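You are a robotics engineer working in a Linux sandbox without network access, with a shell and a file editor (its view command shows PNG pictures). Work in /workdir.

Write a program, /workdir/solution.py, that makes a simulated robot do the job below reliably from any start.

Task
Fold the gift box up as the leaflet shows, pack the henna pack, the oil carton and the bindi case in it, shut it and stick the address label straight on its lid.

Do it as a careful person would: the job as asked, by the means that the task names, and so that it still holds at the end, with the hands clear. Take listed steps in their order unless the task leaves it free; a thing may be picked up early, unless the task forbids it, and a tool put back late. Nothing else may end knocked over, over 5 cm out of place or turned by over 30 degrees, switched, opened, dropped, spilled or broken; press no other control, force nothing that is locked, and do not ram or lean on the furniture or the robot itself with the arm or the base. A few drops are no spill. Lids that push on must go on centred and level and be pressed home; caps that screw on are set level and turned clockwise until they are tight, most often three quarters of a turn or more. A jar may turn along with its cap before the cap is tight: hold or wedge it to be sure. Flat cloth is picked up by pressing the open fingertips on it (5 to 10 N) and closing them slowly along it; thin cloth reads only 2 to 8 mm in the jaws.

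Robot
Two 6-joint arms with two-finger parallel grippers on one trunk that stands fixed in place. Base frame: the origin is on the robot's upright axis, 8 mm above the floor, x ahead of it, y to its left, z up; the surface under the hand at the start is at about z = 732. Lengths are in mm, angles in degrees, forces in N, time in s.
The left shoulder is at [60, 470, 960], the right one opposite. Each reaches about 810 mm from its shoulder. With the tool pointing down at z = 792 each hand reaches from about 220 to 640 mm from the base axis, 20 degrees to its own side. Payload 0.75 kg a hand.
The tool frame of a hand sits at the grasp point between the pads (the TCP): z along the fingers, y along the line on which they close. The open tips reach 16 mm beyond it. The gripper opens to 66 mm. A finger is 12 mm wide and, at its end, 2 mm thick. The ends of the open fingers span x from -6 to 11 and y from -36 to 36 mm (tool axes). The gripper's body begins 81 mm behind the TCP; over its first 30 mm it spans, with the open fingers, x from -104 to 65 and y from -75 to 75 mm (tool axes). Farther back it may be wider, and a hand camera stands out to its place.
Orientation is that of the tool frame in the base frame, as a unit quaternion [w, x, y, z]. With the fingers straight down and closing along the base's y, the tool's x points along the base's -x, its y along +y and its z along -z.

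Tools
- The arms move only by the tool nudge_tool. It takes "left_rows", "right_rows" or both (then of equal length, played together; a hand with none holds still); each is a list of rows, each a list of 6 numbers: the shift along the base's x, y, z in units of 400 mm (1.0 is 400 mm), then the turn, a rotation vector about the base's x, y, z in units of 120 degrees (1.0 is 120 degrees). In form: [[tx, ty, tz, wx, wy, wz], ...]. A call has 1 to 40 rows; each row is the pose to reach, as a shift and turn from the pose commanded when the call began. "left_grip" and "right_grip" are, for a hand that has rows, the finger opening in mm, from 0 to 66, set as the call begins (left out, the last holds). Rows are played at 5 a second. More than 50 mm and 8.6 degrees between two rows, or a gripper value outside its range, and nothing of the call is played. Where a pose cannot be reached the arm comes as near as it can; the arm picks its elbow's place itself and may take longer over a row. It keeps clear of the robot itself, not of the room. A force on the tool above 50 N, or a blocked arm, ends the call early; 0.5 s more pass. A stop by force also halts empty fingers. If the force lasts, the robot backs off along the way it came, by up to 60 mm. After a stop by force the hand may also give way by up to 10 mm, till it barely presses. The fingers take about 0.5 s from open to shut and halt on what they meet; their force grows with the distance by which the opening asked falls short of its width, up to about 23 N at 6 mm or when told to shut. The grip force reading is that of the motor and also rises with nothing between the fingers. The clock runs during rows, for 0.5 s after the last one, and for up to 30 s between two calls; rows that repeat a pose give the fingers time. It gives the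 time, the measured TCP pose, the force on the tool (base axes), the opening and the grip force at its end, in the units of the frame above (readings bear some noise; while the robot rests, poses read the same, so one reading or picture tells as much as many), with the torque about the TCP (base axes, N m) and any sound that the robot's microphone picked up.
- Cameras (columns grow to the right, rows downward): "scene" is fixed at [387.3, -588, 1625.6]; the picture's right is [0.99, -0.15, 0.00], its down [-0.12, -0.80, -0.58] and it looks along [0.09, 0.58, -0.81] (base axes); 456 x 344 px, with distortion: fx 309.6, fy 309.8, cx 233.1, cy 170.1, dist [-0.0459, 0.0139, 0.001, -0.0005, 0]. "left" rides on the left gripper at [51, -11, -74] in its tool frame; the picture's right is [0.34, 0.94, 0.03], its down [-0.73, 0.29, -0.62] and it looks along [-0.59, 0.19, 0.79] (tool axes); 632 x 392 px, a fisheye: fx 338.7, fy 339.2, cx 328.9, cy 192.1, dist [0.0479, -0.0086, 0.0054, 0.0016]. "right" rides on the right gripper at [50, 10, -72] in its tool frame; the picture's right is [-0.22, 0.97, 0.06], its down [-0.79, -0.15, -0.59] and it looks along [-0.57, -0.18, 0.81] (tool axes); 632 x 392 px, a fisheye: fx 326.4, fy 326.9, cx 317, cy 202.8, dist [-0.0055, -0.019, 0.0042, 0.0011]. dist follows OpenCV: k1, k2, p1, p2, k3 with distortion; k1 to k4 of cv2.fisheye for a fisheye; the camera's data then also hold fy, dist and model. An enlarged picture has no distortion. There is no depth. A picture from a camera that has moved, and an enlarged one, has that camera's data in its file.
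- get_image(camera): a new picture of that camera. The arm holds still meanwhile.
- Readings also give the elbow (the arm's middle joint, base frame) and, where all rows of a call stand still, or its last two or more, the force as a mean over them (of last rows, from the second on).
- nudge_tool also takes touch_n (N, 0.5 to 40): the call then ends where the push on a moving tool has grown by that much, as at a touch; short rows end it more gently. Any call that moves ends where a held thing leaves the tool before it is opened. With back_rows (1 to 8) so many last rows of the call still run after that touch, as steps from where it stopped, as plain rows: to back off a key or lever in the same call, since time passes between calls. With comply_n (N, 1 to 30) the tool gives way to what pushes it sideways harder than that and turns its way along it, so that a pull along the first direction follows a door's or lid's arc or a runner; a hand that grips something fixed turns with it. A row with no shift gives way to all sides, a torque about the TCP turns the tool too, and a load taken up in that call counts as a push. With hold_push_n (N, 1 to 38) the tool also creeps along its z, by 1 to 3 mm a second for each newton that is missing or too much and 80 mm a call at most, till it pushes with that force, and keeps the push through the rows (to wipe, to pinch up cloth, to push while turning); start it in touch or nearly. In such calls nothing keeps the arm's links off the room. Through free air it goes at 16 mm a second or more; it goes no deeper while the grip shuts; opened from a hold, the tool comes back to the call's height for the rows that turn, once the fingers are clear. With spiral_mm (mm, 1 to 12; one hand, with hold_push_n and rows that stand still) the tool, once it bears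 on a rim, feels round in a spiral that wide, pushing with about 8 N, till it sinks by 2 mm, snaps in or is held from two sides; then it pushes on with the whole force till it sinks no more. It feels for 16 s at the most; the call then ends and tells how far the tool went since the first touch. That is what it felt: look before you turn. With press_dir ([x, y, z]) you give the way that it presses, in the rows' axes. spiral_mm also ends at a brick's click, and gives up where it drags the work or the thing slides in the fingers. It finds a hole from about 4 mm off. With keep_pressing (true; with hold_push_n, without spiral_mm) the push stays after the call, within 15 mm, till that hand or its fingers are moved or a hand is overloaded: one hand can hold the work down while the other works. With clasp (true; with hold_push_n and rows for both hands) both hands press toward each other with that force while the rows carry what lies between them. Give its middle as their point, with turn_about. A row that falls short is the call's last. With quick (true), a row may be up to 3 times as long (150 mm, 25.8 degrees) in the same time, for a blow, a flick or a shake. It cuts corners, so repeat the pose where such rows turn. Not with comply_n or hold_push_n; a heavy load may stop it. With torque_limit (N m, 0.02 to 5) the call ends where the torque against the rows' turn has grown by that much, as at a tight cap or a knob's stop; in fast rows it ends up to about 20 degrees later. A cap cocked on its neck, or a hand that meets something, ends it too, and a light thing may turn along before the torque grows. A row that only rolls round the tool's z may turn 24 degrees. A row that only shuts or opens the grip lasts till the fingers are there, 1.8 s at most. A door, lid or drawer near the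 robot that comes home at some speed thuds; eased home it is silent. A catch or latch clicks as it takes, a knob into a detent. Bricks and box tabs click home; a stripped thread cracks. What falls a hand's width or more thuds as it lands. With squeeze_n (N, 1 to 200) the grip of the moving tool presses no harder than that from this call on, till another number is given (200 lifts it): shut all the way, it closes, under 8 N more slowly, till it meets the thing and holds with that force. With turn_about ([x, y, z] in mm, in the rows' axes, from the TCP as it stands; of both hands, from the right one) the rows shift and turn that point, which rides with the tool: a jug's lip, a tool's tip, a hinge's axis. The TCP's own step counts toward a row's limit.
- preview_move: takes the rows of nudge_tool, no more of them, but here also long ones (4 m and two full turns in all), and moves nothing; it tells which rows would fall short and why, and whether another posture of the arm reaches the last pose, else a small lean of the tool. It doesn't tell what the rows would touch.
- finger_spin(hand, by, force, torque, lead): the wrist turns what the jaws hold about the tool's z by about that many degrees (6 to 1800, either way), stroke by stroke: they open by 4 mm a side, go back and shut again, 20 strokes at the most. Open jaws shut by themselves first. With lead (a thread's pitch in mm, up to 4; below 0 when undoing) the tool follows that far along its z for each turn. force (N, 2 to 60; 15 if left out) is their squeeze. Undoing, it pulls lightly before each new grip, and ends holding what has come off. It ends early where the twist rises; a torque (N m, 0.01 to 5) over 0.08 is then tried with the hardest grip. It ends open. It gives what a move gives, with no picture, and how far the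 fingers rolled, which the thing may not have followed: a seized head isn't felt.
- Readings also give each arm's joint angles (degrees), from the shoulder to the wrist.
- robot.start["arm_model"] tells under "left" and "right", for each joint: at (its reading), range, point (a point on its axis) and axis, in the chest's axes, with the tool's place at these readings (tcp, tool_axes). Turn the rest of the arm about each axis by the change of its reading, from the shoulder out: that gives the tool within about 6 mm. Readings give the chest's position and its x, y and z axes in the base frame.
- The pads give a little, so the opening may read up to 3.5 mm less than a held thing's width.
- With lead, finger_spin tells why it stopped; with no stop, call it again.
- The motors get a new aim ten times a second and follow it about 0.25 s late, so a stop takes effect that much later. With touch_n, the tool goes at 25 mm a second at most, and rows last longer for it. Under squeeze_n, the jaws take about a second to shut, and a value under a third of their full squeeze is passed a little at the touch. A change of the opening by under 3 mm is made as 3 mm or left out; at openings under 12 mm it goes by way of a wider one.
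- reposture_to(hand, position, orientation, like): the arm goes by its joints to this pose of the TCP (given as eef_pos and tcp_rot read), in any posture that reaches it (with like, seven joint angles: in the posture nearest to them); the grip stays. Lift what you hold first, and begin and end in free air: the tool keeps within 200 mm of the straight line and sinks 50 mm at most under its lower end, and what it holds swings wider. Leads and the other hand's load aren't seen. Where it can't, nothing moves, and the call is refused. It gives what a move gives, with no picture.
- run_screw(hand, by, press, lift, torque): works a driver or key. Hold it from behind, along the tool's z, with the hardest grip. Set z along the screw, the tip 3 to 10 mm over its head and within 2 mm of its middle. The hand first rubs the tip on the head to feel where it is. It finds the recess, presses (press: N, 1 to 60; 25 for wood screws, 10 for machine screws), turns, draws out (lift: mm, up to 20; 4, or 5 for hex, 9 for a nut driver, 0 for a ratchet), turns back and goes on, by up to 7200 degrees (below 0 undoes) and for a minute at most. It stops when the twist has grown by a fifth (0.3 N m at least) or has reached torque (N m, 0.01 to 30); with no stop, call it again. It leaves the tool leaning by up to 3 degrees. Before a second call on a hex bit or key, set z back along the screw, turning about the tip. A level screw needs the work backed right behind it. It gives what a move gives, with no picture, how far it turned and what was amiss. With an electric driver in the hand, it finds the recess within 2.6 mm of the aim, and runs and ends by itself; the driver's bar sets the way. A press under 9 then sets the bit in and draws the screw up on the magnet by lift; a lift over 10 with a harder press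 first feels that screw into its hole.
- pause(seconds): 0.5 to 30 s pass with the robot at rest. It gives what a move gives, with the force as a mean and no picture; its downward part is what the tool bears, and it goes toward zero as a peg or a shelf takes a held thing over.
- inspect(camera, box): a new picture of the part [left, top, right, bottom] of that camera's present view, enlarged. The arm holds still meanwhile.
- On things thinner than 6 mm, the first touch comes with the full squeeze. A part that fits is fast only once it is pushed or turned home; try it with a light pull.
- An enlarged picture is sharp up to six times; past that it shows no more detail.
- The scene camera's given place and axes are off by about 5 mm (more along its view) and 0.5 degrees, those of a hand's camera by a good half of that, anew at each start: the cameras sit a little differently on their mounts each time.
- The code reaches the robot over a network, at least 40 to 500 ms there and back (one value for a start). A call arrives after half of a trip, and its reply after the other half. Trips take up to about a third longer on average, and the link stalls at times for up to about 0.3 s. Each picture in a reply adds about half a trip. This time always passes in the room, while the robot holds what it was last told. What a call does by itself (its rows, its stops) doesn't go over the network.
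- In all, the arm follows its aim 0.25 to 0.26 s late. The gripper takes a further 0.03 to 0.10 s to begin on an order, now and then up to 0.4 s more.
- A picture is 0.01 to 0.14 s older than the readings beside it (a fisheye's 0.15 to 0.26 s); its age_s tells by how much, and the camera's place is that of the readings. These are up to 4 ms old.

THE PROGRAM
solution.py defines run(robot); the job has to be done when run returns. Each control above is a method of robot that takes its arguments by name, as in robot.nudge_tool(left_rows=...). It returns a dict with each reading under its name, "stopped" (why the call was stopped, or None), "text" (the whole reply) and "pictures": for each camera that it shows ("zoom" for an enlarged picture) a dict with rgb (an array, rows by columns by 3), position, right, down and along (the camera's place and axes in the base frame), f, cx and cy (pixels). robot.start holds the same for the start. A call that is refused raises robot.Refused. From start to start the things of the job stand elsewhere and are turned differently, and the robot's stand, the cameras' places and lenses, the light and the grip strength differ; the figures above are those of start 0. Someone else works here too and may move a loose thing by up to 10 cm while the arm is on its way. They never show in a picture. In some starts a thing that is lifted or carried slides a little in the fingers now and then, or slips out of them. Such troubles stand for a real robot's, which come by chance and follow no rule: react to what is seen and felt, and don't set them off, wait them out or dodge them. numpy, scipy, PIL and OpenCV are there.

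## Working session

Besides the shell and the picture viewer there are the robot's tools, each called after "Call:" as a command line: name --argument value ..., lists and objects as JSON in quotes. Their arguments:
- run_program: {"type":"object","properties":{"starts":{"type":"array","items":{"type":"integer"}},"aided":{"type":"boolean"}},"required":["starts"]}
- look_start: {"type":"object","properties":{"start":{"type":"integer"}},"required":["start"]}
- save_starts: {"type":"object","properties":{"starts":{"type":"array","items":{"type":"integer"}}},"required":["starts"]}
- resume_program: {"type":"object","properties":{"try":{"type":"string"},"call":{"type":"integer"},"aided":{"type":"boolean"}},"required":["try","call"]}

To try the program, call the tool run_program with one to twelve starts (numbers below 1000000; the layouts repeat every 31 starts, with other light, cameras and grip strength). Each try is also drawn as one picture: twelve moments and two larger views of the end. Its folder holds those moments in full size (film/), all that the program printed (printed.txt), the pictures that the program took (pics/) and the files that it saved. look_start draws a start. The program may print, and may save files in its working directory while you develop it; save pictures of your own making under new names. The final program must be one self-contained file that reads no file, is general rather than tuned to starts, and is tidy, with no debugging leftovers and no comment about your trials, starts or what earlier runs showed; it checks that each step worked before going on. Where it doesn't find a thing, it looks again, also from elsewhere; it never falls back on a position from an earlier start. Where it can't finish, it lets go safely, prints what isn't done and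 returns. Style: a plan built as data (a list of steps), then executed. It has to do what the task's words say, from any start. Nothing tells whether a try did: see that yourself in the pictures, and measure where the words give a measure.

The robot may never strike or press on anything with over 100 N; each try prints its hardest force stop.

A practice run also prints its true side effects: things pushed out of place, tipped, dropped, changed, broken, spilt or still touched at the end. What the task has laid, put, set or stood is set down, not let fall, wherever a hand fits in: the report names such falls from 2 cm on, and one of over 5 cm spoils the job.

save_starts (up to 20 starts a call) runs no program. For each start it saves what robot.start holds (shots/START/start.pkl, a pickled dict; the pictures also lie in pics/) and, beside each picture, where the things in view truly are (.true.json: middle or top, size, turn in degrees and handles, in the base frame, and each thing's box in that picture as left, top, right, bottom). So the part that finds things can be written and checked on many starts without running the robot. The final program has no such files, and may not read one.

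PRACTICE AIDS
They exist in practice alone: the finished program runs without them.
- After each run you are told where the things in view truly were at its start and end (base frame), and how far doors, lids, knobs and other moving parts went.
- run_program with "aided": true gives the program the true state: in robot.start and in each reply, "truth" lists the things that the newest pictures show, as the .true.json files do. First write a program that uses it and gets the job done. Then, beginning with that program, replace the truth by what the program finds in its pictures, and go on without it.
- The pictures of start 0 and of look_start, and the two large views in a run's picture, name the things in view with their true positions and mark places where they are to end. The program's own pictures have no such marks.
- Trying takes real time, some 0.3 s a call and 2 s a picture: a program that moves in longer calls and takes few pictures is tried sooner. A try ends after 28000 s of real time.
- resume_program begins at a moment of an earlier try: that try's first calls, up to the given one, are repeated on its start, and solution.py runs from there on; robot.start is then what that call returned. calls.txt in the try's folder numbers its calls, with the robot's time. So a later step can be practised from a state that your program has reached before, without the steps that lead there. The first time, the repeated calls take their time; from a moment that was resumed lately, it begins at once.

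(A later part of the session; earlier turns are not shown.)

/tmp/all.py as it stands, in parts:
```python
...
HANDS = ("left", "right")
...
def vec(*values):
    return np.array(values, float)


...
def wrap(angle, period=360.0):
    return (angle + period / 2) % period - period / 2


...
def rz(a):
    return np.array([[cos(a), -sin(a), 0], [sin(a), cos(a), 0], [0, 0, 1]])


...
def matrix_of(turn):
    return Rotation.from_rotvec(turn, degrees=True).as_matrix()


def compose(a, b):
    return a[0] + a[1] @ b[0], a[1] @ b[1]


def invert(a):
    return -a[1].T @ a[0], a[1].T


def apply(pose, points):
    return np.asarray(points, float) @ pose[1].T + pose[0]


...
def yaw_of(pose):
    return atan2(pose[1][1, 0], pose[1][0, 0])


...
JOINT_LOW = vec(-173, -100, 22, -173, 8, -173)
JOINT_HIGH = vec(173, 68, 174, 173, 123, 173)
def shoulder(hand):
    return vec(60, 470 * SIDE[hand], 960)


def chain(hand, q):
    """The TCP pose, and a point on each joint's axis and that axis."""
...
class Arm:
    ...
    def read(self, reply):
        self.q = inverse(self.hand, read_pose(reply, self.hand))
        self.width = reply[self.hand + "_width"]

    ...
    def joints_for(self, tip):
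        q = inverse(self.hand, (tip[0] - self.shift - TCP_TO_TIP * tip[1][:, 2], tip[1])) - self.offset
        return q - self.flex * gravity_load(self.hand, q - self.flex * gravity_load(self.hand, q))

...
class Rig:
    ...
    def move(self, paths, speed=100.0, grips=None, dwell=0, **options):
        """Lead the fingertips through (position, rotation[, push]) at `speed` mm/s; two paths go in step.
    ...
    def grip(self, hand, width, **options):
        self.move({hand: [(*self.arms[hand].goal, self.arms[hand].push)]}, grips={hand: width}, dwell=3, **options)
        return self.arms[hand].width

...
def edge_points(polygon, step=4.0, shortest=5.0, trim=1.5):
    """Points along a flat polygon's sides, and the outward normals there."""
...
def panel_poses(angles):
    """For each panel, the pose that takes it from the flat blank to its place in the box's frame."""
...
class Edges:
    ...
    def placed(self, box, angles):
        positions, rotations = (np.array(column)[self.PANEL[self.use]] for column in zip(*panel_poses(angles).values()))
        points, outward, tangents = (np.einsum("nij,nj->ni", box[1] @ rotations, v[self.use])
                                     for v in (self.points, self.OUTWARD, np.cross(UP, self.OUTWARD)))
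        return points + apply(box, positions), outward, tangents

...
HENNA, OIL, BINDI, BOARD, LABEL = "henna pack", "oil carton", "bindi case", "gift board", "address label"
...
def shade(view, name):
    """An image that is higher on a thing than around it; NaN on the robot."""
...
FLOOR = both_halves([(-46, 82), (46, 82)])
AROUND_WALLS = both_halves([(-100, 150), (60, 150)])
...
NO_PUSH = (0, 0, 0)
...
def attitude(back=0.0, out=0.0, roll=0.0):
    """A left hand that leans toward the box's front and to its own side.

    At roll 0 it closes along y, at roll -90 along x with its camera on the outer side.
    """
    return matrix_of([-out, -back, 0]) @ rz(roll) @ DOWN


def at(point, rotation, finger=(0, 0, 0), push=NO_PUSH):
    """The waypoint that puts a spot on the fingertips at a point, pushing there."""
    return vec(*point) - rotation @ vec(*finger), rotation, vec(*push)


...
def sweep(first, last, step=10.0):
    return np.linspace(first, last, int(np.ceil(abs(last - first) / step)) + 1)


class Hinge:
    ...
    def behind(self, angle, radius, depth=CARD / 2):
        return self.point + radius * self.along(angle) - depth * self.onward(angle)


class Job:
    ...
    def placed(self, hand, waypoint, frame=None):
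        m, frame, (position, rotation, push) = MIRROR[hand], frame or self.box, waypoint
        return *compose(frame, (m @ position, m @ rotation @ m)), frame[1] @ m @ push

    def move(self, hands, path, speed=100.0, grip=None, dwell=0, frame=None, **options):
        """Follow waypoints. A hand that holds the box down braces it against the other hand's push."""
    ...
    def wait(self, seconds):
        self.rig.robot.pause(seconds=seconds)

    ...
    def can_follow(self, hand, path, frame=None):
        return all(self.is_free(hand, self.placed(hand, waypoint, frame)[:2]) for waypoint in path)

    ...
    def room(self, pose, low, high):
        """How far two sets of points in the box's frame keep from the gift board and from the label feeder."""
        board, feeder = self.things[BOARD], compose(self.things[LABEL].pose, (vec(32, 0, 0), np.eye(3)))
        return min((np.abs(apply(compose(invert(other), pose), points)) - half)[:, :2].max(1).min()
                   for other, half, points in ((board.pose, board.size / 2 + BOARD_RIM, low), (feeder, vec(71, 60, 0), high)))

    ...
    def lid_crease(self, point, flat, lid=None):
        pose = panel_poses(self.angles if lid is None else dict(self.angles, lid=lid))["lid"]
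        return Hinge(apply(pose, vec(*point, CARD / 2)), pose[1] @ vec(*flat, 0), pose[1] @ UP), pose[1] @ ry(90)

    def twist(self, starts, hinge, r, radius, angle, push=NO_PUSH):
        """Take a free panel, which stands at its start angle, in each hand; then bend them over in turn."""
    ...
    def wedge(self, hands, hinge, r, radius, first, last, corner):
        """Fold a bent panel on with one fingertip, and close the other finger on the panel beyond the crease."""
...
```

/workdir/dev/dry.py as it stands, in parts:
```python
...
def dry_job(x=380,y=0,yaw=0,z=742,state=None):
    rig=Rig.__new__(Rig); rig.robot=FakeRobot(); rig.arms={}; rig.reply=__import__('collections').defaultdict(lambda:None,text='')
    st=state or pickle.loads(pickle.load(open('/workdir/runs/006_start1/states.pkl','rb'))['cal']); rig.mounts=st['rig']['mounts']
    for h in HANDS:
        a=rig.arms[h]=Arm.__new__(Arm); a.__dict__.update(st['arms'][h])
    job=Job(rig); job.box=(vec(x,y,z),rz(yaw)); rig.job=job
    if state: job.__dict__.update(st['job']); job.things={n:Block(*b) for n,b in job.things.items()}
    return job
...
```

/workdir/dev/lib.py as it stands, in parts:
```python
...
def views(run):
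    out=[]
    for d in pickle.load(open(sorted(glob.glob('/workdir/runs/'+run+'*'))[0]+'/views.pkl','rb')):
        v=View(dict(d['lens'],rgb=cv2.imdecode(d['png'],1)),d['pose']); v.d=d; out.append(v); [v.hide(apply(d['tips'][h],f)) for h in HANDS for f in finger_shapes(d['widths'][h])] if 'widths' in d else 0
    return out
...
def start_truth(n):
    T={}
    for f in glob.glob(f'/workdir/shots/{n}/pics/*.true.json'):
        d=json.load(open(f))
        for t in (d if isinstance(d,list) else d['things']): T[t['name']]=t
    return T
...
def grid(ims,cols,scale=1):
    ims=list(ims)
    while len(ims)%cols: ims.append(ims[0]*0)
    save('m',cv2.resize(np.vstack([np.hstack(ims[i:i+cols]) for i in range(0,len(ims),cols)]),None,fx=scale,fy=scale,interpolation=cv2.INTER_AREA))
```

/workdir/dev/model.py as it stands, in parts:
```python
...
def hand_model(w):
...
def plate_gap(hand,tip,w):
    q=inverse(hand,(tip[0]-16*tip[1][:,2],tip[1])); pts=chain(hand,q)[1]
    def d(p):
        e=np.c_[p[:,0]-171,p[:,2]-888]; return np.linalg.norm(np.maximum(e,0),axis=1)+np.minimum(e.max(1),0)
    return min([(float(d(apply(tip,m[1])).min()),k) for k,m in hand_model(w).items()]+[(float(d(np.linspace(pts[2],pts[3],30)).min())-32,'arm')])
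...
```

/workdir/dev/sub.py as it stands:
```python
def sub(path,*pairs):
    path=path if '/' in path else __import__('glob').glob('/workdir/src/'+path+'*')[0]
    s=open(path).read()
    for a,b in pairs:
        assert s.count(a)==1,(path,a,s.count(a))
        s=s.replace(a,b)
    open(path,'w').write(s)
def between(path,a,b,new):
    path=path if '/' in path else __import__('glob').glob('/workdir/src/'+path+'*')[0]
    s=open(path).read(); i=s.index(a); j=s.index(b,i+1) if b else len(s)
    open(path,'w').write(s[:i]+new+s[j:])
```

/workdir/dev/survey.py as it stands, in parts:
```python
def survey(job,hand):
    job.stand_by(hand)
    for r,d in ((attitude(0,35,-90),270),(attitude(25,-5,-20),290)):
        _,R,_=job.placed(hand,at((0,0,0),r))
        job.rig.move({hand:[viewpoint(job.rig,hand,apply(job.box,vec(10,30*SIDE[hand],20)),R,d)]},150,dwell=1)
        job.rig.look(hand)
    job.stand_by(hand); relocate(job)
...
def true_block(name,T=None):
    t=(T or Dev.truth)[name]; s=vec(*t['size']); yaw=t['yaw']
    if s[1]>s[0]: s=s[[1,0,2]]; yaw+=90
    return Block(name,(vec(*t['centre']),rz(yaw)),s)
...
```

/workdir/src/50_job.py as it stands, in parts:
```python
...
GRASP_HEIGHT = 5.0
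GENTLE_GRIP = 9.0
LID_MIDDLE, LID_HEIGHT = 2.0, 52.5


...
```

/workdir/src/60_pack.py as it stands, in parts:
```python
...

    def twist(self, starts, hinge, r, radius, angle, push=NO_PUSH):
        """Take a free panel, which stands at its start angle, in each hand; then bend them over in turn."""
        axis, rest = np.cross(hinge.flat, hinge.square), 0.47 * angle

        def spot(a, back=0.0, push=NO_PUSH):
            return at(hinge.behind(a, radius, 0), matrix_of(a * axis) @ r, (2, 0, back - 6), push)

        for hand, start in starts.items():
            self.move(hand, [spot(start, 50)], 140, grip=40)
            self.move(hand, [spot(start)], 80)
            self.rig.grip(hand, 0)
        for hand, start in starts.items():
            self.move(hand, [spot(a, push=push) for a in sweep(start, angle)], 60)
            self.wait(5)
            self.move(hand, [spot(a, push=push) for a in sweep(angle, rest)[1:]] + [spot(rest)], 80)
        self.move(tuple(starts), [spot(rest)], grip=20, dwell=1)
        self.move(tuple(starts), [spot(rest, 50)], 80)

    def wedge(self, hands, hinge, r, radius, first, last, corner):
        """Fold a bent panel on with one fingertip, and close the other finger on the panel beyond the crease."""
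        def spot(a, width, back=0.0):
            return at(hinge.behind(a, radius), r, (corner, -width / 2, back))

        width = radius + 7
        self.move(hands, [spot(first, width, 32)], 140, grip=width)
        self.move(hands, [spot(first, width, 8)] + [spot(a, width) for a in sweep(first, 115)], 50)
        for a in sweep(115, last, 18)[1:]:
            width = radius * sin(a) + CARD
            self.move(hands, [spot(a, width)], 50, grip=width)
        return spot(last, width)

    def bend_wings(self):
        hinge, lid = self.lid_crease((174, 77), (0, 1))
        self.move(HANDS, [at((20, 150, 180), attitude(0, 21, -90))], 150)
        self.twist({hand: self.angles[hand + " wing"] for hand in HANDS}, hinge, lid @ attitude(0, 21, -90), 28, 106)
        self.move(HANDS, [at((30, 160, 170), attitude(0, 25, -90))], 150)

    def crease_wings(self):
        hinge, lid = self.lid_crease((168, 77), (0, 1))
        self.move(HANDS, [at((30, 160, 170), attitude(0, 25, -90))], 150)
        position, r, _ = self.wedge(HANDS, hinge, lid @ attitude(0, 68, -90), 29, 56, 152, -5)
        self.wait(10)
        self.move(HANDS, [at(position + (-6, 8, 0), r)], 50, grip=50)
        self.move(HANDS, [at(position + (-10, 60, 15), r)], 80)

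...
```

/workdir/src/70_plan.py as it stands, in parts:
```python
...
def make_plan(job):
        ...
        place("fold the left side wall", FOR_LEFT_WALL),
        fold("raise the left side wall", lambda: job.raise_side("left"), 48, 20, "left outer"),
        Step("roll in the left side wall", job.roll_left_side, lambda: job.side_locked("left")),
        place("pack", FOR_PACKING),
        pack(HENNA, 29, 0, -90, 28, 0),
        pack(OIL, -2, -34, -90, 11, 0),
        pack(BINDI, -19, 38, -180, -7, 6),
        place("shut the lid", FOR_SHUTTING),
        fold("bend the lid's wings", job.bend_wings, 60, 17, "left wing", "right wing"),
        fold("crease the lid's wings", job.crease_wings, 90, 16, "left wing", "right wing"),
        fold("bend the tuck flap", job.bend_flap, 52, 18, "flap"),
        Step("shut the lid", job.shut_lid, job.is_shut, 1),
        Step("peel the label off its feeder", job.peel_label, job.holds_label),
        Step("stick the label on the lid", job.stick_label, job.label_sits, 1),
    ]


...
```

```bash
cd /workdir && cat dev/dryfull.py dev/dry.py; cat src/45_needs.py; grep -n "def \|^[A-Z_]* *=" dev/model.py dev/survey.py
```

```text
import sys; ARGS=sys.argv[1:]; sys.argv=['x']
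exec(open('/workdir/dev/dry.py').read())
import traceback,os
def track_box(v,b,a,r): return b,a
def agreement(*a): return np.ones(9)
def search_block(v,name,*a): return TB[name]
def match_block(v,name,*a): return TB[name]
def fit_block(v,g,*a): return g,np.ones(len(v))
Job.holds=lambda s,g:(setattr(s.arms['left'],'width',g.size[1]-1) or True)
Job.packed=lambda s,n:bool(list(itertools.islice(s.look_round('left',s.box[0],270),2)))
_ls=Job.label_sits; Job.label_sits=lambda s:_ls(s) or True
if os.environ.get("HOOK"): Job.hooked=lambda *a:True
def one(n):
    global TB
    import io,contextlib; buf=io.StringIO()
    with contextlib.redirect_stdout(buf):
        T=start_truth(n); b=T['gift box']; job=dry_job(*b['centre'][:2],b['yaw']+90,b['centre'][2]-1.5); job.first_place=job.box
        if glob.glob('/workdir/runs/055_start%d'%n): T=pickle.load(open('/workdir/runs/055_start%d/views.pkl'%n,'rb'))[-1]['truth']
        TB={g:true_block(g,T) for g in GOODS+(BOARD,LABEL) if g in T}
        if len(TB)<5: return '%d incomplete'%n
        if abs(wrap(yaw_of(TB[LABEL].pose)))>90: TB[LABEL].pose=TB[LABEL].pose[0],TB[LABEL].pose[1]@rz(180)
        P=[]
        for i,s in enumerate(make_plan(job)):
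            if i==0: continue
            try: s.action(); s.check()
            except Exception: print(i,traceback.format_exc()[-600:]); break
            if 'room' in s.title: P.append('%s %.0f'%(job.box[0][:2].round(),yaw_of(job.box)))
    return '== %d %s\n'%(n,P)+'\n'.join(dict.fromkeys(buf.getvalue().split('\n')))
from multiprocessing import Pool
print(''.join(Pool(2).map(one,eval(ARGS[0]))))
# dry run of an experiment with ideal motion: reach, plate, hand-hand and table clearances; draws moments
exec(open('/workdir/dev/lib.py').read()); exec(open('/workdir/dev/model.py').read())
exec(open('/workdir/dev/survey.py').read())
SHOTS=[]; VERBOSE=True; WORST={}
def log(*a): pass
def checkpoint(*a): pass
def snap(*a,**k): pass
def tstate(): return ''
def tchange(): return ''
def relocate(job): pass
class Dev: truth=pickle.loads(pickle.load(open('/workdir/runs/049_start1/states.pkl','rb'))['sides'])['truth']
Rig.look=lambda *a:None
class FakeRobot:
    def pause(s,**k): return {}
def dry_job(x=380,y=0,yaw=0,z=742,state=None):
    rig=Rig.__new__(Rig); rig.robot=FakeRobot(); rig.arms={}; rig.reply=__import__('collections').defaultdict(lambda:None,text='')
    st=state or pickle.loads(pickle.load(open('/workdir/runs/006_start1/states.pkl','rb'))['cal']); rig.mounts=st['rig']['mounts']
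    for h in HANDS:
        a=rig.arms[h]=Arm.__new__(Arm); a.__dict__.update(st['arms'][h])
    job=Job(rig); job.box=(vec(x,y,z),rz(yaw)); rig.job=job
    if state: job.__dict__.update(st['job']); job.things={n:Block(*b) for n,b in job.things.items()}
    return job
def _rows(self,steps):
    self.todo=steps; return []
def _play(self,call):
    import inspect
    who='/'.join(f.function for f in inspect.stack(0)[2:7] if f.function not in('move','<module>','experiment','<lambda>','dry','_m','one','mapstar','worker','run'))
    hs=[h for h in HANDS if h+'_rows' in call]; res={}
    cards={n:apply(p,edge_points(PANELS[n][3],8)[0]+1.5*UP) for n,p in panel_poses(self.job.angles).items()}
    def note(k,v):
        res[k]=min(res.get(k,(999,)),v)
    for h in hs:
        if h+'_grip' in call: self.arms[h].width=call[h+'_grip']
    for i in range(len(self.arms[hs[0]].todo)):
        for h in hs:
            a=self.arms[h]; t,a.push=a.todo[i]; q=a.joints_for(t); note('jump',(-np.abs(q-a.q).max(),i)); a.q=a.aim=q
            m=np.minimum(q-JOINT_LOW,JOINT_HIGH-q); note('joint',(m.min(),'j%d'%m.argmin(),i)); note('plate',(*plate_gap(h,t,a.width),i))
            for k,p in hand_model(a.width).items():
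                b=apply(compose(invert(self.job.box),t),p[1])
                if not k.startswith('fin'): note('table',(b[:,2].min(),k,i))
                if (b[:,2]<82).any(): note('wide',(-np.abs(b[b[:,2]<82,1]).max(),k,i))
                if not k.startswith('fin'):
                    for n,c in cards.items(): note('card',((apply(compose(invert(t),self.job.box),c)@p[2][:,:3].T+p[2][:,3]).max(1).min(),k,n,i))
        L,R=self.arms['left'],self.arms['right']; note('hands',(*hand_gap(L.tip,L.width,R.tip,R.width),i))
    bad={k:v for k,v in res.items() if v[0]<dict(joint=2,plate=3,table=12,hands=8,wide=-2400,card=2,jump=-25)[k]}
    if bad and VERBOSE: print(' ',who,hs[0][0].upper(),'; '.join('%s %.0f %s'%(k,v[0],' '.join(map(str,v[1:]))) for k,v in bad.items()))
    return 'click'
Arm.rows_for=_rows; Rig.play=_play; _reaches=Arm.reaches
_move=Rig.move
def _m(self,*a,**k):
    Arm.reaches=lambda s,t,m=0:True
    try: return _move(self,*a,**k)
    finally: Arm.reaches=_reaches
Rig.move=_m
def render(hands,A,title='',eyes=((-1,0.0,0.25),(0,1,0.1),(-0.01,0,1)),size=330,scale=0.62):
    tris=[]
    for k,p in panel_polys(A).items():
        for i in range(1,len(p)-1): tris.append((p[[0,i,i+1]],(255,150,190)))
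    for (t,w),c in zip(hands,((120,160,255),(130,220,130))):
        for v,_,_,sim in hand_model(w).values():
            for s in sim: tris.append((apply(t,v[s]),c))
    ims=[]
    for e in eyes:
        e=unit(vec(*e)); r=unit(np.cross(-e,UP)); u=np.cross(r,-e); M=np.array([r,-u,e]); im=np.full((size,size,3),255,np.uint8); Z=np.full((size,size),-1e9)
        for t,c in tris:
            p=(t-vec(20,0,90))@M.T*scale+[size/2,size/2,0]; n=np.cross(p[1]-p[0],p[2]-p[0])
            if np.linalg.norm(n)<1e-6: continue
            n=unit(n); m=np.zeros((size,size),np.uint8); cv2.fillConvexPoly(m,np.round(p[:,:2]).astype(np.int32),1); yy,xx=np.nonzero(m)
            z=np.clip(p[0,2]-(n[0]*(xx-p[0,0])+n[1]*(yy-p[0,1]))/(n[2]+1e-9),p[:,2].min(),p[:,2].max()); k=z>Z[yy,xx]
            Z[yy[k],xx[k]]=z[k]; im[yy[k],xx[k]]=np.array(c)*(0.45+0.55*abs(n@unit(vec(.4,-.6,1))))
        ims.append(im)
    im=np.hstack(ims); cv2.putText(im,title,(3,14),0,.5,(0,0,0)); return im
def draw(job,title='',**A):
    import os
    if title not in os.environ.get('DRAW','').split(','): return
    SHOTS.append(render([(compose(invert(job.box),a.tip),a.width) for a in job.arms.values()],A,title))
def show(cols=1):
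    while len(SHOTS)%cols: SHOTS.append(SHOTS[0]*0)
    save('m',np.vstack([np.hstack(SHOTS[i:i+cols]) for i in range(0,len(SHOTS),cols)]))
if len(sys.argv)>1 and sys.argv[0].endswith('dry.py'):
    exec(open('/workdir/dev/'+sys.argv[1]+'.py').read())
    if len(sys.argv)>3:
        experiment(dry_job(state=pickle.loads(pickle.load(open(glob.glob('/workdir/runs/'+sys.argv[2]+'*')[0]+'/states.pkl','rb'))[sys.argv[3]])))
    else:
        for pose in eval(sys.argv[2]) if len(sys.argv)>2 else [(384,35,-3)]:
            print(pose); experiment(dry_job(*pose))
    if SHOTS: show()

# ---------------------------------------------------------------- what each stage asks of the box's place

# In the box's frame: the outlines that must clear the gift board and the taller label feeder, the points that must lie
# on the table, and the farthest place of a wrist (of the nearer hand, if none is named). Then the box's x and y ranges.
Needs = collections.namedtuple("Needs", "low high footing hand wrist xs ys")
FLOOR = both_halves([(-46, 82), (46, 82)])
AROUND_WALLS = both_halves([(-100, 150), (60, 150)])
AROUND_BLANK = [(-115, -200), (-80, -272), (20, -272), (40, -232), (125, -215), (135, -150), (250, -130),
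                (250, 130), (135, 150), (125, 215), (30, 260), (-45, 260), (-115, 200)]
FOR_FOLDING = Needs(OUTLINE, AROUND_BLANK, [(-104, 20), (-104, -20), (-30, -205)], None, (115, 66, 195), (369, 380), (-100, 100))
FOR_LEFT_WALL = Needs([(-46, -82), (46, -82), (46, 195), (0, 215), (-45, 215)], AROUND_WALLS,
                      FLOOR + [(-30, 205)], "right", (-55, 85, 280), (360, 390), (-100, 100))
FOR_PACKING = Needs(FLOOR, AROUND_WALLS, FLOOR, "left", (-57, -25, 300), (362, 385), (-60, 40))
FOR_SHUTTING = Needs(FLOOR, AROUND_WALLS, FLOOR, None, (0, 90, 280), (366, 385), (-70, 45))

dev/model.py:4:def _box(x,y,z): return np.array(list(itertools.product(x,y,z)),float)
dev/model.py:5:def hand_parts(w):
dev/model.py:13:_H={}
dev/model.py:14:def hand_model(w):
dev/model.py:25:def hand_gap(ta,wa,tb,wb):
dev/model.py:35:def plate_gap(hand,tip,w):
dev/model.py:37:    def d(p):
dev/model.py:40:def _sym(half): return half+[(x,-y) for x,y in half[::-1]]
dev/model.py:41:def panel_polys(A):
dev/model.py:43:    def H(p,ax,a): r=matrix_of(vec(*ax)*a); p=vec(*p,1.5); return p-r@p,r
dev/survey.py:1:def survey(job,hand):
dev/survey.py:8:TNAME={'front':'front wall','back':'back wall','lid':'lid','flap':'tuck flap'}; TCENTRE={'front':(-77.7,0),'back':(78.2,0),'lid':(154.5,0)}
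dev/survey.py:12:def true_box(T,fresh,z):
dev/survey.py:19:    def __init__(s,name):
dev/survey.py:21:def true_block(name,T=None):
dev/survey.py:25:GOODS=('henna pack','bindi case','oil carton')
```

```bash
cd /workdir && sed -n 1,39p dev/model.py; cat > dev/t42.py <<'E'
import sys; sys.argv=['x']
exec(open('/workdir/dev/dry.py').read())
for roll in (-90,90):
  for lean in (10,21,30,40):
    for (x,y) in ((366,-70),(366,45),(385,-70),(385,45)):
        job=dry_job(x,y,0); job.angles.update(front=89,back=89,lid=4,**{f'{s} {n}':90 for s in HANDS for n in('outer','top','inner','front ear','back ear')})
        hinge,lid=job.lid_crease((174,77),(0,1)); axis=np.cross(hinge.flat,hinge.square); out=[]
        for a in (0,60,106,125,140,150):
            wp=at(hinge.behind(a,30,0),matrix_of(a*axis)@lid@attitude(0,lean,roll),(2,0,-6)); t=job.placed('left',wp)[:2]; arm=job.arms['left']; q=arm.joints_for(t)
            m=np.minimum(q-JOINT_LOW,JOINT_HIGH-q)
            g=np.array([(u,v,1.5) for u in range(105,250,4) for v in range(-77,78,4) if u<203 or abs(v)<72-max(0,u-235)]); P=apply(compose(invert(t),compose(job.box,panel_poses(job.angles)['lid'])),g)
            c=min(((P@p[2][:,:3].T+p[2][:,3]).max(1).min(),k) for k,p in hand_model(3).items())
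            out.append('j%d%4.0f w%3.0f %4s%3.0f p%3.0f'%(m.argmin(),m.min(),q[4],c[1][:4],c[0],plate_gap('left',t,3)[0]))
        print(roll,lean,x,'%3d'%y,'|'.join(out))
E
python3 dev/t42.py
```

```text
# ---- dev-only geometric model
import itertools
from scipy.spatial import ConvexHull
def _box(x,y,z): return np.array(list(itertools.product(x,y,z)),float)
def hand_parts(w):
    P={}
    for s in (1,-1):
        h=w/2
        P['fin%+d'%s]=np.vstack([_box((-5,10),(s*h,s*(h+2)),(0,)),_box((-24,18),(s*h,s*(h+23)),(-55,)),_box((-29,27),(s*h,s*(h+28)),(-70,-88))])
    P['rail']=_box((-38,20),(-78,78),(-120,-90)); P['cam']=_box((35,65),(-30,30),(-125,-86))
    P['mount']=np.vstack([_box((-110,-62),(-24,24),(-155,-110)),_box((-40,),(-24,24),(-150,-125))]); P['body']=_box((-30,30),(-32,32),(-235,-120))
    return P
_H={}
def hand_model(w):
    w=int(round(w))
    if w not in _H:
        out={}
        for k,v in hand_parts(w).items():
            hull=ConvexHull(v); pts=[v]
            for a,b in {tuple(sorted(e)) for t in hull.simplices for e in itertools.combinations(t,2)}:
                pts.append(np.linspace(v[a],v[b],int(np.linalg.norm(v[a]-v[b])/7)+2))
            out[k]=(v,np.vstack(pts),hull.equations,hull.simplices)
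        _H[w]=out
    return _H[w]
def hand_gap(ta,wa,tb,wb):
    best=(999,'')
    if np.linalg.norm(ta[0]-tb[0])>450: return best
    for (t1,w1,t2,w2,rev) in ((ta,wa,tb,wb,0),(tb,wb,ta,wa,1)):
        rel=compose(invert(t2),t1)
        for k,(v,pts,_,_) in hand_model(w1).items():
            p=apply(rel,pts)
            for k2,(_,_,eq,_) in hand_model(w2).items():
                best=min(best,(float((p@eq[:,:3].T+eq[:,3]).max(1).min()),k2+'/'+k if rev else k+'/'+k2))
    return best
def plate_gap(hand,tip,w):
    q=inverse(hand,(tip[0]-16*tip[1][:,2],tip[1])); pts=chain(hand,q)[1]
    def d(p):
        e=np.c_[p[:,0]-171,p[:,2]-888]; return np.linalg.norm(np.maximum(e,0),axis=1)+np.minimum(e.max(1),0)
    return min([(float(d(apply(tip,m[1])).min()),k) for k,m in hand_model(w).items()]+[(float(d(np.linspace(pts[2],pts[3],30)).min())-32,'arm')])
-90 10 366 -70 j1  28 w 66 fin+ 18 p170|j1  30 w 63 fin+ 15 p140|j1  20 w 78 fin-  2 p136|j1  13 w 87 fin- -5 p142|j2  -7 w101 fin--10 p116|j2 -11 w104 fin--13 p102
-90 10 366  45 j1  43 w 55 fin+ 18 p170|j4  42 w 50 fin+ 15 p140|j1  40 w 60 fin-  2 p136|j1  37 w 66 fin- -5 p142|j1  33 w 71 fin--10 p149|j1  31 w 75 fin--13 p150
-90 10 385 -70 j1  25 w 68 fin+ 18 p188|j1  27 w 65 fin+ 15 p158|j1  17 w 80 fin-  2 p155|j2   7 w 91 fin- -5 p146|j2 -11 w102 fin--10 p104|j2 -11 w104 fin--13 p104
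-90 10 385  45 j1  41 w 57 fin+ 18 p188|j4  43 w 51 fin+ 15 p158|j1  38 w 61 fin-  2 p155|j1  34 w 68 fin- -5 p161|j1  31 w 73 fin--10 p167|j1  29 w 76 fin--13 p168
-90 21 366 -70 j1  33 w 53 fin+ 23 p169|j1  35 w 47 fin+ 22 p125|j1  22 w 74 fin- 12 p120|j1  11 w 90 fin-  2 p128|j2 -11 w106 fin- -5 p 92|j2 -11 w109 fin- -9 p 92
-90 21 366  45 j4  39 w 47 fin+ 23 p169|j4  27 w 35 fin+ 22 p125|j1  41 w 57 fin- 12 p120|j1  36 w 68 fin-  2 p128|j1  31 w 76 fin- -5 p138|j1  27 w 82 fin- -9 p141
-90 21 385 -70 j1  30 w 55 fin+ 23 p187|j1  33 w 48 fin+ 22 p142|j1  19 w 75 fin- 12 p137|j2   5 w 93 fin-  2 p133|j2 -11 w105 fin- -5 p 93|j2 -11 w108 fin- -9 p 93
-90 21 385  45 j4  41 w 49 fin+ 23 p187|j4  28 w 36 fin+ 22 p142|j1  40 w 57 fin- 12 p137|j1  34 w 68 fin-  2 p146|j1  28 w 77 fin- -5 p156|j1  25 w 83 fin- -9 p159
-90 30 366 -70 j1  36 w 44 fin+ 21 p167|j4  28 w 36 fin+ 20 p109|j1  22 w 72 fin+ 15 p102|j1   8 w 93 rail  6 p113|j2 -11 w109 rail -7 p 82|j2 -11 w112 rail -8 p 82
-90 30 366  45 j4  35 w 43 fin+ 21 p167|j4  16 w 24 fin+ 20 p109|j1  41 w 56 fin+ 15 p102|j1  34 w 70 rail  6 p113|j1  27 w 81 rail -7 p128|j1  23 w 89 rail -8 p134
-90 30 385 -70 j1  33 w 47 fin+ 21 p185|j4  28 w 36 fin+ 20 p127|j1  20 w 73 fin+ 15 p120|j2   1 w 96 rail  6 p115|j2 -11 w108 rail -7 p 83|j2 -11 w112 rail -8 p 83
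-90 30 385  45 j4  37 w 45 fin+ 21 p185|j4  16 w 24 fin+ 20 p127|j1  39 w 56 fin+ 15 p120|j1  32 w 71 rail  6 p131|j1  25 w 82 rail -7 p146|j1  21 w 90 rail -8 p152
-90 40 366 -70 j4  31 w 39 fin+ 20 p165|j4  20 w 28 fin+ 19 p 95|j1  21 w 73 fin- 15 p 87|j1   3 w 97 rail  8 p100|j2 -11 w111 rail -7 p 70|j2 -11 w116 rail-15 p 70
-90 40 366  45 j4  34 w 42 fin+ 20 p165|j4   9 w 17 fin+ 19 p 95|j1  40 w 58 fin- 15 p 87|j1  31 w 75 rail  8 p100|j1  23 w 87 rail -7 p115|j1  18 w 96 rail-15 p123
-90 40 385 -70 j4  33 w 41 fin+ 20 p184|j4  19 w 27 fin+ 19 p113|j1  19 w 73 fin- 15 p105|j2 -11 w102 rail  8 p 71|j2 -11 w110 rail -7 p 70|j2 -11 w115 rail-15 p 71
-90 40 385  45 j4  36 w 44 fin+ 20 p184|j4   8 w 16 fin+ 19 p113|j1  38 w 58 fin- 15 p105|j1  29 w 74 rail  8 p118|j1  21 w 88 rail -7 p132|j1  15 w 97 rail-15 p141
90 10 366 -70 j1  29 w 65  cam 15 p169|j5  20 w 62  cam 13 p105|j1  20 w 77 fin+  7 p 96|j1  13 w 87 fin+ -2 p110|j2 -11 w103 fin+ -8 p102|j2 -11 w104 fin+-12 p102
90 10 366  45 j1  44 w 55  cam 15 p169|j5  12 w 49  cam 13 p105|j1  40 w 60 fin+  7 p 96|j1  37 w 66 fin+ -2 p110|j1  33 w 71 fin+ -8 p131|j1  31 w 75 fin+-12 p139
90 10 385 -70 j1  26 w 68  cam 15 p188|j5  18 w 64  cam 13 p122|j1  17 w 79 fin+  7 p113|j2   6 w 91 fin+ -2 p127|j2 -11 w102 fin+ -8 p103|j2 -11 w104 fin+-12 p103
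90 10 385  45 j1  41 w 57  cam 15 p188|j5  10 w 51  cam 13 p122|j1  38 w 61 fin+  7 p113|j1  34 w 68 fin+ -2 p127|j1  31 w 73 fin+ -8 p149|j1  29 w 76 fin+-12 p157
90 21 366 -70 j1  34 w 52 fin+ 21 p167|j5  29 w 47 fin+ 20 p 84|j1  22 w 73 rail 15 p 74|j1  10 w 90 rail  5 p 90|j2 -11 w106 rail -5 p 91|j2 -11 w109 rail -8 p 91
90 21 366  45 j4  39 w 47 fin+ 21 p167|j5  22 w 34 fin+ 20 p 84|j1  41 w 57 rail 15 p 74|j1  35 w 68 rail  5 p 90|j1  30 w 76 rail -5 p116|j1  27 w 82 rail -8 p129
90 21 385 -70 j1  31 w 55 fin+ 21 p186|j5  26 w 47 fin+ 20 p102|j1  19 w 75 rail 15 p 91|j2   4 w 93 rail  5 p108|j2 -11 w105 rail -5 p 92|j2 -11 w108 rail -8 p 92
90 21 385  45 j4  41 w 49 fin+ 21 p186|j5  18 w 35 fin+ 20 p102|j1  40 w 57 rail 15 p 91|j1  33 w 68 rail  5 p108|j1  28 w 77 rail -5 p134|j1  24 w 84 rail -8 p148
90 30 366 -70 j4  36 w 44 fin+ 19 p165|j4  27 w 35 fin+ 18 p 67|j1  22 w 72 fin+ 15 p 55|j1   7 w 93 rail  6 p 74|j2 -11 w109 rail -7 p 81|j2 -11 w112 rail-15 p 81
90 30 366  45 j4  34 w 42 fin+ 19 p165|j4  15 w 23 fin+ 18 p 67|j1  41 w 56 fin+ 15 p 55|j1  34 w 70 rail  6 p 74|j1  27 w 81 rail -7 p102|j1  22 w 89 rail-15 p122
90 30 385 -70 j1  33 w 46 fin+ 19 p184|j4  28 w 36 fin+ 18 p 84|j1  20 w 73 fin+ 15 p 71|j2   0 w 96 rail  6 p 91|j2 -11 w108 rail -7 p 81|j2 -11 w112 rail-15 p 82
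90 30 385  45 j4  37 w 45 fin+ 19 p184|j4  15 w 23 fin+ 18 p 84|j1  39 w 56 fin+ 15 p 71|j1  32 w 71 rail  6 p 91|j1  25 w 82 rail -7 p119|j1  20 w 90 rail-15 p140
90 40 366 -70 j4  30 w 38 fin+ 18 p164|j4  19 w 27 fin+ 18 p 48|j1  21 w 73 fin+ 15 p 33|j1   3 w 97 rail  8 p 56|j2 -11 w111 rail -7 p 68|j2 -11 w116 rail-15 p 68
90 40 366  45 j4  34 w 42 fin+ 18 p164|j4   9 w 17 fin+ 18 p 48|j1  39 w 58 fin+ 15 p 33|j1  31 w 75 rail  8 p 56|j1  23 w 87 rail -7 p 88|j1  17 w 96 rail-15 p111
90 40 385 -70 j4  33 w 41 fin+ 18 p183|j4  19 w 27 fin+ 18 p 66|j1  19 w 72 fin+ 15 p 52|j2 -11 w102 rail  8 p 69|j2 -11 w110 rail -7 p 69|j2 -11 w115 rail-15 p 69
90 40 385  45 j4  36 w 44 fin+ 18 p183|j4   8 w 16 fin+ 18 p 66|j1  38 w 58 fin+ 15 p 52|j1  29 w 74 rail  8 p 75|j1  21 w 88 rail -7 p107|j1  14 w 97 rail-15 p129
```

```bash
cd /workdir && cat > dev/t42.py <<'E'
import sys; sys.argv=['x']
exec(open('/workdir/dev/dry.py').read())
for lean in (15,21,27):
  for x in (350,366,385):
    out=[]
    for y in (-60,-50,-40,-30,-20):
        job=dry_job(x,y,0); job.angles.update(front=89,back=89,lid=4)
        hinge,lid=job.lid_crease((174,77),(0,1)); axis=np.cross(hinge.flat,hinge.square); a=145
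        wp=at(hinge.behind(a,34,0),matrix_of(a*axis)@lid@attitude(0,lean,-90),(2,0,-6)); t=job.placed('left',wp)[:2]; arm=job.arms['left']; q=arm.joints_for(t)
        m=np.minimum(q-JOINT_LOW,JOINT_HIGH-q); w=chain('left',q)[1][3]
        out.append('%d j%d%4.0f %.0f'%(y,m.argmin(),m.min(),np.linalg.norm(w-shoulder('left'))))
    print(lean,x,'|'.join(out),apply(invert(job.box),w).round())
for n in range(20):
    T=start_truth(n); b=T['gift box']; job=dry_job(*b['centre'][:2],b['yaw']+90,b['centre'][2]-1.5); job.first_place=job.box
    if glob.glob('/workdir/runs/055_start%d'%n): T=pickle.load(open('/workdir/runs/055_start%d/views.pkl'%n,'rb'))[-1]['truth']
    TB={g:true_block(g,T) for g in (BOARD,LABEL) if g in T}
    if len(TB)<2: print(n,'incomplete',{k:v.pose[0].round() for k,v in TB.items()}); continue
    if abs(wrap(yaw_of(TB[LABEL].pose)))>90: TB[LABEL].pose=TB[LABEL].pose[0],TB[LABEL].pose[1]@rz(180)
    job.things=TB; low,high=(np.vstack([edge_points(o,10)[0]*s for s in (.6,1)]) for o in (FLOOR,AROUND_WALLS))
    ys=[y for y in range(-150,151,5) if job.room((vec(366,y,job.box[0][2]),rz(0)),low,high)>=14]
    print(n,ys[0],ys[-1],end=' | ')
E
python3 dev/t42.py
```

```text
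15 350 -60 j2   0 603|-50 j1  10 595|-40 j1  14 586|-30 j1  17 577|-20 j1  20 569 [ -8.   7. 322.]
15 366 -60 j2 -11 606|-50 j2   2 602|-40 j1  11 594|-30 j1  14 585|-20 j1  17 577 [ -8.   7. 322.]
15 385 -60 j2 -11 606|-50 j2 -11 606|-40 j2   0 603|-30 j1  10 595|-20 j1  14 587 [ -8.   7. 322.]
21 350 -60 j2 -11 606|-50 j2   1 603|-40 j1  10 594|-30 j1  14 586|-20 j1  17 577 [-20. -11. 315.]
21 366 -60 j2 -11 606|-50 j2 -11 606|-40 j2   3 602|-30 j1  10 593|-20 j1  14 584 [-20. -10. 315.]
21 385 -60 j2 -11 606|-50 j2 -11 606|-40 j2 -11 606|-30 j2   2 602|-20 j1  10 594 [-20. -10. 315.]
27 350 -60 j2 -11 606|-50 j2 -11 606|-40 j2   2 602|-30 j1   9 594|-20 j1  13 585 [-31. -27. 305.]
27 366 -60 j2 -11 606|-50 j2 -11 606|-40 j2 -11 606|-30 j2   5 601|-20 j1  10 592 [-31. -27. 305.]
27 385 -60 j2 -11 606|-50 j2 -11 606|-40 j2 -11 606|-30 j2 -11 606|-20 j2   4 601 [-31. -27. 305.]
0 -125 150 | 1 incomplete {'address label': array([ 411., -401.,  818.])}
2 -150 65 | 3 incomplete {'address label': array([ 296., -378.,  820.])}
4 -150 10 | 5 incomplete {'address label': array([ 322., -452.,  813.])}
6 -130 100 | 7 incomplete {'address label': array([ 297., -369.,  811.])}
8 -120 125 | 9 -65 150 | 10 -130 90 | 11 -150 130 | 12 incomplete {'address label': array([ 367., -391.,  818.])}
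13 -150 10 | 14 -60 150 | 15 -150 35 | 16 -150 -25 | 17 -150 150 | 18 -65 120 | 19 -150 150 | 
```

```bash
cd /workdir && python3 - <<'E'
exec(open('/workdir/dev/sub.py').read())
between('60','    def twist(','    def wedge(','''    def twist(self, starts, hinge, r, radius, angle, push=NO_PUSH):
        """Take a free panel, which stands at its start angle, in each hand; then bend them over in turn."""
        def spot(a, back=0.0, push=NO_PUSH):
            return at(hinge.behind(a, radius, 0), matrix_of(a * np.cross(hinge.flat, hinge.square)) @ r, (2, 0, back - 6), push)

        for hand, start in starts.items():
            self.move(hand, [spot(start, 50)], 140, grip=40)
            self.move(hand, [spot(start)], 80)
            self.rig.grip(hand, 0)
        rests = {}
        for hand, start in starts.items():
            angles = [a for a in sweep(start, angle, 5) if self.can_follow(hand, [spot(a)])]
            self.move(hand, [spot(a, push=push) for a in angles], 60)
            self.wait(11)
            rest = rests[hand] = KEPT_SHARE * angles[-1]
            self.move(hand, [spot(a, push=push) for a in sweep(angles[-1], rest)[1:]] + [spot(rest)], 80)
        for hand, rest in rests.items():
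            self.rig.grip(hand, 20)
            self.move(hand, [spot(rest, 50)], 80)

''')
sub('60',('''hinge, lid @ attitude(0, 21, -90), 28, 106)''','''hinge, lid @ attitude(0, 21, -90), 32, 126)'''),
 ('''        position, r, _ = self.wedge(HANDS, hinge, lid @ attitude(0, 68, -90), 29, 56, 152, -5)''','''        first = min(self.angles[hand + " wing"] for hand in HANDS)
        position, r, _ = self.wedge(HANDS, hinge, lid @ attitude(0, 68, -90), 29, first, 152, -5)'''))
sub('50',('GENTLE_GRIP = 9.0\n','GENTLE_GRIP = 9.0\nKEPT_SHARE = 0.6  # of the angle at which a crease was held\n'))
sub('70',('job.bend_wings, 60, 17','job.bend_wings, 76, 15'),('job.bend_flap, 52, 18','job.bend_flap, 60, 16'))
sub('45',('(366, 385), (-70, 45))','(362, 380), (-45, 45))'))
E
python3 dev/dryfull.py "[4,16]" | grep -v "raise_side\|fold_ears"; ./V 072 18 18 | grep -v "^#2\|^#3\|^#4\|^#5" | head -20
```

```text
== 4 ['[381. -90.] -8', '[ 357. -100.] 4', '[375.   0.] 0', '[375.   0.] 0']
  drag_box/make_room R card 0 cam flap 10
  twist/bend_wings R hands -13 rail/rail 23
  twist/bend_wings R hands -14 rail/rail 3
  wedge/shut_lid R jump -26 3
  shut_lid L card -4 rail flap 1
  shut_lid L card -13 rail lid 3
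  shut_lid L card -13 rail lid 0
  shut_lid L card -13 rail lid 1
  shut_lid L card -13 rail lid 4
== 16 ['[363. -80.] 4', '[363. -80.] 4', '[363. -15.] -8', '[363. -15.] -8']
  twist/bend_wings R hands -13 rail/rail 23
  twist/bend_wings R hands -14 rail/rail 3
  shut_lid L card -4 rail flap 1
  shut_lid R plate -0 rail 3
  shut_lid R plate -3 rail 1
  shut_lid L card -13 rail lid 3
  shut_lid L card -13 rail lid 0
  shut_lid L card -13 rail lid 1
  shut_lid L card -13 rail lid 4

#### 18 pack the oil carton
  match oil carton [0.23 0.34 0.09 0.21] [373.22 104.39 736.73] [68.47 22.8   8.23]
  match oil carton [0.4  0.31 0.07 0.15] [379.03 104.1  735.76] [70.82 23.4  -9.72]
  match oil carton [0.26 0.21 0.09 0.05] [377.29 110.56 751.63] [67.64 23.05 22.02]
  match oil carton [0.42 0.31 0.18 0.13] [378.56 105.6  741.13] [65.76 23.79  1.01]
  match oil carton [0.41 0.28 0.27 0.11] [411.73 115.24 751.63] [69.03 22.97 22.01]
  match oil carton [0.44 0.43 0.31 0.22] [412.1  115.23 751.64] [69.25 23.16 22.04]
TROUBLE Traceback (most recent call last):
<run_path>.Failed: the oil carton is nowhere to be seen
  packed oil carton 0.0
  packed oil carton 0.0
  packed oil carton 0.0
CHECK FAILED pack the oil carton
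  match oil carton [0.65 0.63 0.52 0.47] [426.46 247.04 751.71] [72.01 22.92 22.18]
  found oil carton err [-0.8  2.2 -0.4] 0.5 [-3.  -3.1 -1.8]
  hover [ 0.33 -1.63  0.  ] 0.5945945945945946
  packed oil carton 1.182104599873976
== checkpoint s19 call 500 t 975 cpu 18 box[374, 5, 733] y1 t0 F=89 B=89? lid=3 Lfe=89 Lbe=89? Lo=90 Lt=82 Li=97 Lw=-8 Rfe=89? Rbe=89? Ro=90? Rt=90 Ri=89?
```

```bash
cd /workdir && cat dev/lib.py; sed -n '/^def search_outline/,/^def [a-z_]*(/p' src/30_vision.py; cat > dev/t43.py <<'E'
exec(open('/workdir/dev/lib.py').read()); exec(open('/workdir/dev/survey.py').read())
V=pickle.load(open('runs/072_start4/views.pkl','rb'))
print([(i,v['call'],v['cam'][0]) for i,v in enumerate(V) if 410<v['call']<490])
E
python3 dev/t43.py; grep "checkpoint s18" runs/072*/log.txt | cut -c1-40
```

```text
import glob,pickle,sys,json
_s=''.join(open(_f).read() for _f in sorted(glob.glob('/workdir/src/*.py'))); open('/tmp/all.py','w').write(_s); exec(compile(_s,'/tmp/all.py','exec'))
np.set_printoptions(suppress=True,precision=2,linewidth=220)
def log(*a): print(*a)
def views(run):
    out=[]
    for d in pickle.load(open(sorted(glob.glob('/workdir/runs/'+run+'*'))[0]+'/views.pkl','rb')):
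        v=View(dict(d['lens'],rgb=cv2.imdecode(d['png'],1)),d['pose']); v.d=d; out.append(v); [v.hide(apply(d['tips'][h],f)) for h in HANDS for f in finger_shapes(d['widths'][h])] if 'widths' in d else 0
    return out
def save(name,im): cv2.imwrite('/workdir/pics/'+name+'.png',np.ascontiguousarray(im[...,::-1]) if im.ndim==3 else im)
def scatter(sets,w=330,h=260,title=''):
    im=np.full((h,w,3),255,np.uint8); al=np.vstack([np.c_[x,y] for x,y in sets]); lo,hi=al.min(0),al.max(0); hi=hi+1e-6
    f=lambda p:(int(15+(p[0]-lo[0])/(hi[0]-lo[0])*(w-30)),int(h-15-(p[1]-lo[1])/(hi[1]-lo[1])*(h-30)))
    cv2.line(im,f((lo[0],0)),f((hi[0],0)),(200,200,200)); cv2.line(im,f((0,lo[1])),f((0,hi[1])),(200,200,200))
    for (x,y),c in zip(sets,[(255,0,0),(0,0,255),(0,160,0),(200,120,0)]):
        for p in zip(x,y): cv2.circle(im,f(p),2,c,-1)
    cv2.putText(im,'%s x %.1f..%.1f y %.1f..%.1f'%(title,lo[0],hi[0],lo[1],hi[1]),(3,12),0,.4,(0,0,0)); return im
exec(open('/workdir/dev/survey.py').read())
def overlay(v,box,A,col=(0,255,0),im=None,k=1):
    im=cv2.resize(v.rgb,None,fx=k,fy=k,interpolation=cv2.INTER_CUBIC) if im is None else im
    for n,p in panel_poses(A).items():
        for z in (0,3):
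            pts=apply(compose(box,p),edge_points(PANELS[n][3],3,2,0)[0]+z*UP); c=apply(invert(v.pose),pts); u=v.pixels(c)[c[:,2]>5]
            for x,y in (u+.5)*k-.5:
                if 0<=x<im.shape[1]-1 and 0<=y<im.shape[0]-1: im[int(round(y)),int(round(x))]=col
    return im
def start_truth(n):
    T={}
    for f in glob.glob(f'/workdir/shots/{n}/pics/*.true.json'):
        d=json.load(open(f))
        for t in (d if isinstance(d,list) else d['things']): T[t['name']]=t
    return T
def start_views(n):
    s=pickle.load(open(f'/workdir/shots/{n}/start.pkl','rb')); return {c:View(p,camera_pose(p)) for c,p in s['pictures'].items()}

def draw_block(im,v,b,col=(0,255,255)):
    c=b.corners
    for i,j in itertools.combinations(range(8),2):
        if i^j in(1,2,4): cv2.polylines(im,[np.round(v.project(np.linspace(c[i],c[j],8))*8).astype(np.int32)],False,col,1,cv2.LINE_AA,3)
def edge_overlay(v,box,A,k=1,im=None):
    im=cv2.resize(v.rgb,None,fx=k,fy=k) if im is None else im; e=Edges(v,box,A)
    if not len(e.use): return im
    p,a=v.rims(*e.placed(box,A)); ev=e.evidence(p,a)
    for (x,y),q in zip((p+.5)*k-.5,ev): cv2.circle(im,(int(round(x)),int(round(y))),1,(0,255,0) if q>0 else (0,0,255) if q<0 else (128,128,128),-1)
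    return im
def grid(ims,cols,scale=1):
    ims=list(ims)
    while len(ims)%cols: ims.append(ims[0]*0)
    save('m',cv2.resize(np.vstack([np.hstack(ims[i:i+cols]) for i in range(0,len(ims),cols)]),None,fx=scale,fy=scale,interpolation=cv2.INTER_AREA))
def search_outline(shades, outline, height, yaws, cell, blur, near=(400, 0), radius=650):
    """Rough pose of a level outline inside which images are higher than around it; `shades` holds (view, image)."""
    points, normals = edge_points(outline, cell)
    half = int(np.linalg.norm(points, axis=1).max() / cell) + 2
    offsets = cell * np.arange(-(radius // cell) - half, radius // cell + half + 1)
    ground = np.stack(np.meshgrid(near[0] + offsets, near[1] + offsets, height, indexing="ij"), -1)[:, :, 0]
    total, found = 0, []
    for view, image in shades:
        seen = sample(image, view.project(ground))
        slopes = np.nan_to_num(np.dstack([ndi.gaussian_filter(seen, 0.7, order, truncate=2) for order in ((1, 0), (0, 1))]))
        total = total + slopes / (np.linalg.norm(slopes, axis=-1, keepdims=True) + 0.02)
    total = cv2.GaussianBlur(total.astype(np.float32), (0, 0), blur)
    for yaw in yaws:
        template = np.zeros((2 * half + 1, 2 * half + 1, 2), np.float32)
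        cells = np.round((points @ rz(yaw).T)[:, :2] / cell).astype(int) + half
        np.add.at(template, tuple(cells.T), -(normals @ rz(yaw).T)[:, :2])
        _, score, _, (j, i) = cv2.minMaxLoc(cv2.matchTemplate(total, template, cv2.TM_CCORR))
        found.append((score, i + half, j + half, yaw))
    _, i, j, yaw = max(found)
    return ground[i, j], rz(yaw)


# ---------------------------------------------------------------- the flat blank

CARD = 3.0
HALF_OUTLINE = [
    (-93.8, 0), (-94.6, 3.8), (-96.7, 7.1), (-100, 9.2), (-103.7, 10), (-103.7, 85), (-101.6, 85), (-100, 106.7),
    (-85.9, 131.4), (-58.3, 131.4), (-54.3, 127.4), (-52.3, 127.4), (-52.3, 141.4), (-48.4, 141.4), (-45.4, 197.5),
    (-8, 197.5), (-7, 200.2), (7, 200.2), (8, 197.5), (45.4, 197.5), (48.4, 141.4), (52.3, 141.4), (52.3, 127.4),
    (54.3, 127.4), (58.3, 131.4), (85.9, 131.4), (100, 106.7), (101.6, 85), (103.5, 85), (103.5, 77), (105.8, 77),
    (108.8, 88.5), (118, 100), (133, 111.8), (148.5, 120), (181.5, 120), (196.1, 77), (203, 77), (203, 72), (229, 72),
    (236.5, 70), (242.8, 65.3), (247.2, 59), (249.2, 51.7), (249.2, 0)]
OUTLINE = np.array(HALF_OUTLINE + [(x, -y) for x, y in HALF_OUTLINE[-2:0:-1]])


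def search_blank(view, height):
[(26, 413, 'l'), (27, 417, 'l'), (28, 419, 'l'), (29, 422, 'l'), (30, 425, 'l'), (31, 428, 'l'), (32, 431, 'l'), (33, 433, 'l'), (34, 436, 'l'), (35, 439, 'l'), (36, 442, 'l'), (37, 445, 'l'), (38, 447, 'l'), (39, 450, 'l'), (40, 453, 'l'), (41, 456, 'l'), (42, 465, 'l'), (43, 468, 'l'), (44, 471, 'l'), (45, 475, 'l'), (46, 477, 'l'), (47, 480, 'l'), (48, 483, 'l'), (49, 487, 'l')]
== checkpoint s18 call 413 t 827 cpu 12 
```

```bash
cd /workdir && cat > dev/t43.py <<'E'
exec(open('/workdir/dev/lib.py').read())
V=views('072'); ims=[]
for i in (27,28,45,48):
    v=V[i]; s=np.nan_to_num(shade(v,OIL))/.3*255
    ims+=[v.rgb,np.dstack([s]*3).astype(np.uint8)]
grid(ims,4,0.62)
E
python3 dev/t43.py
```

```text
(no output)
```

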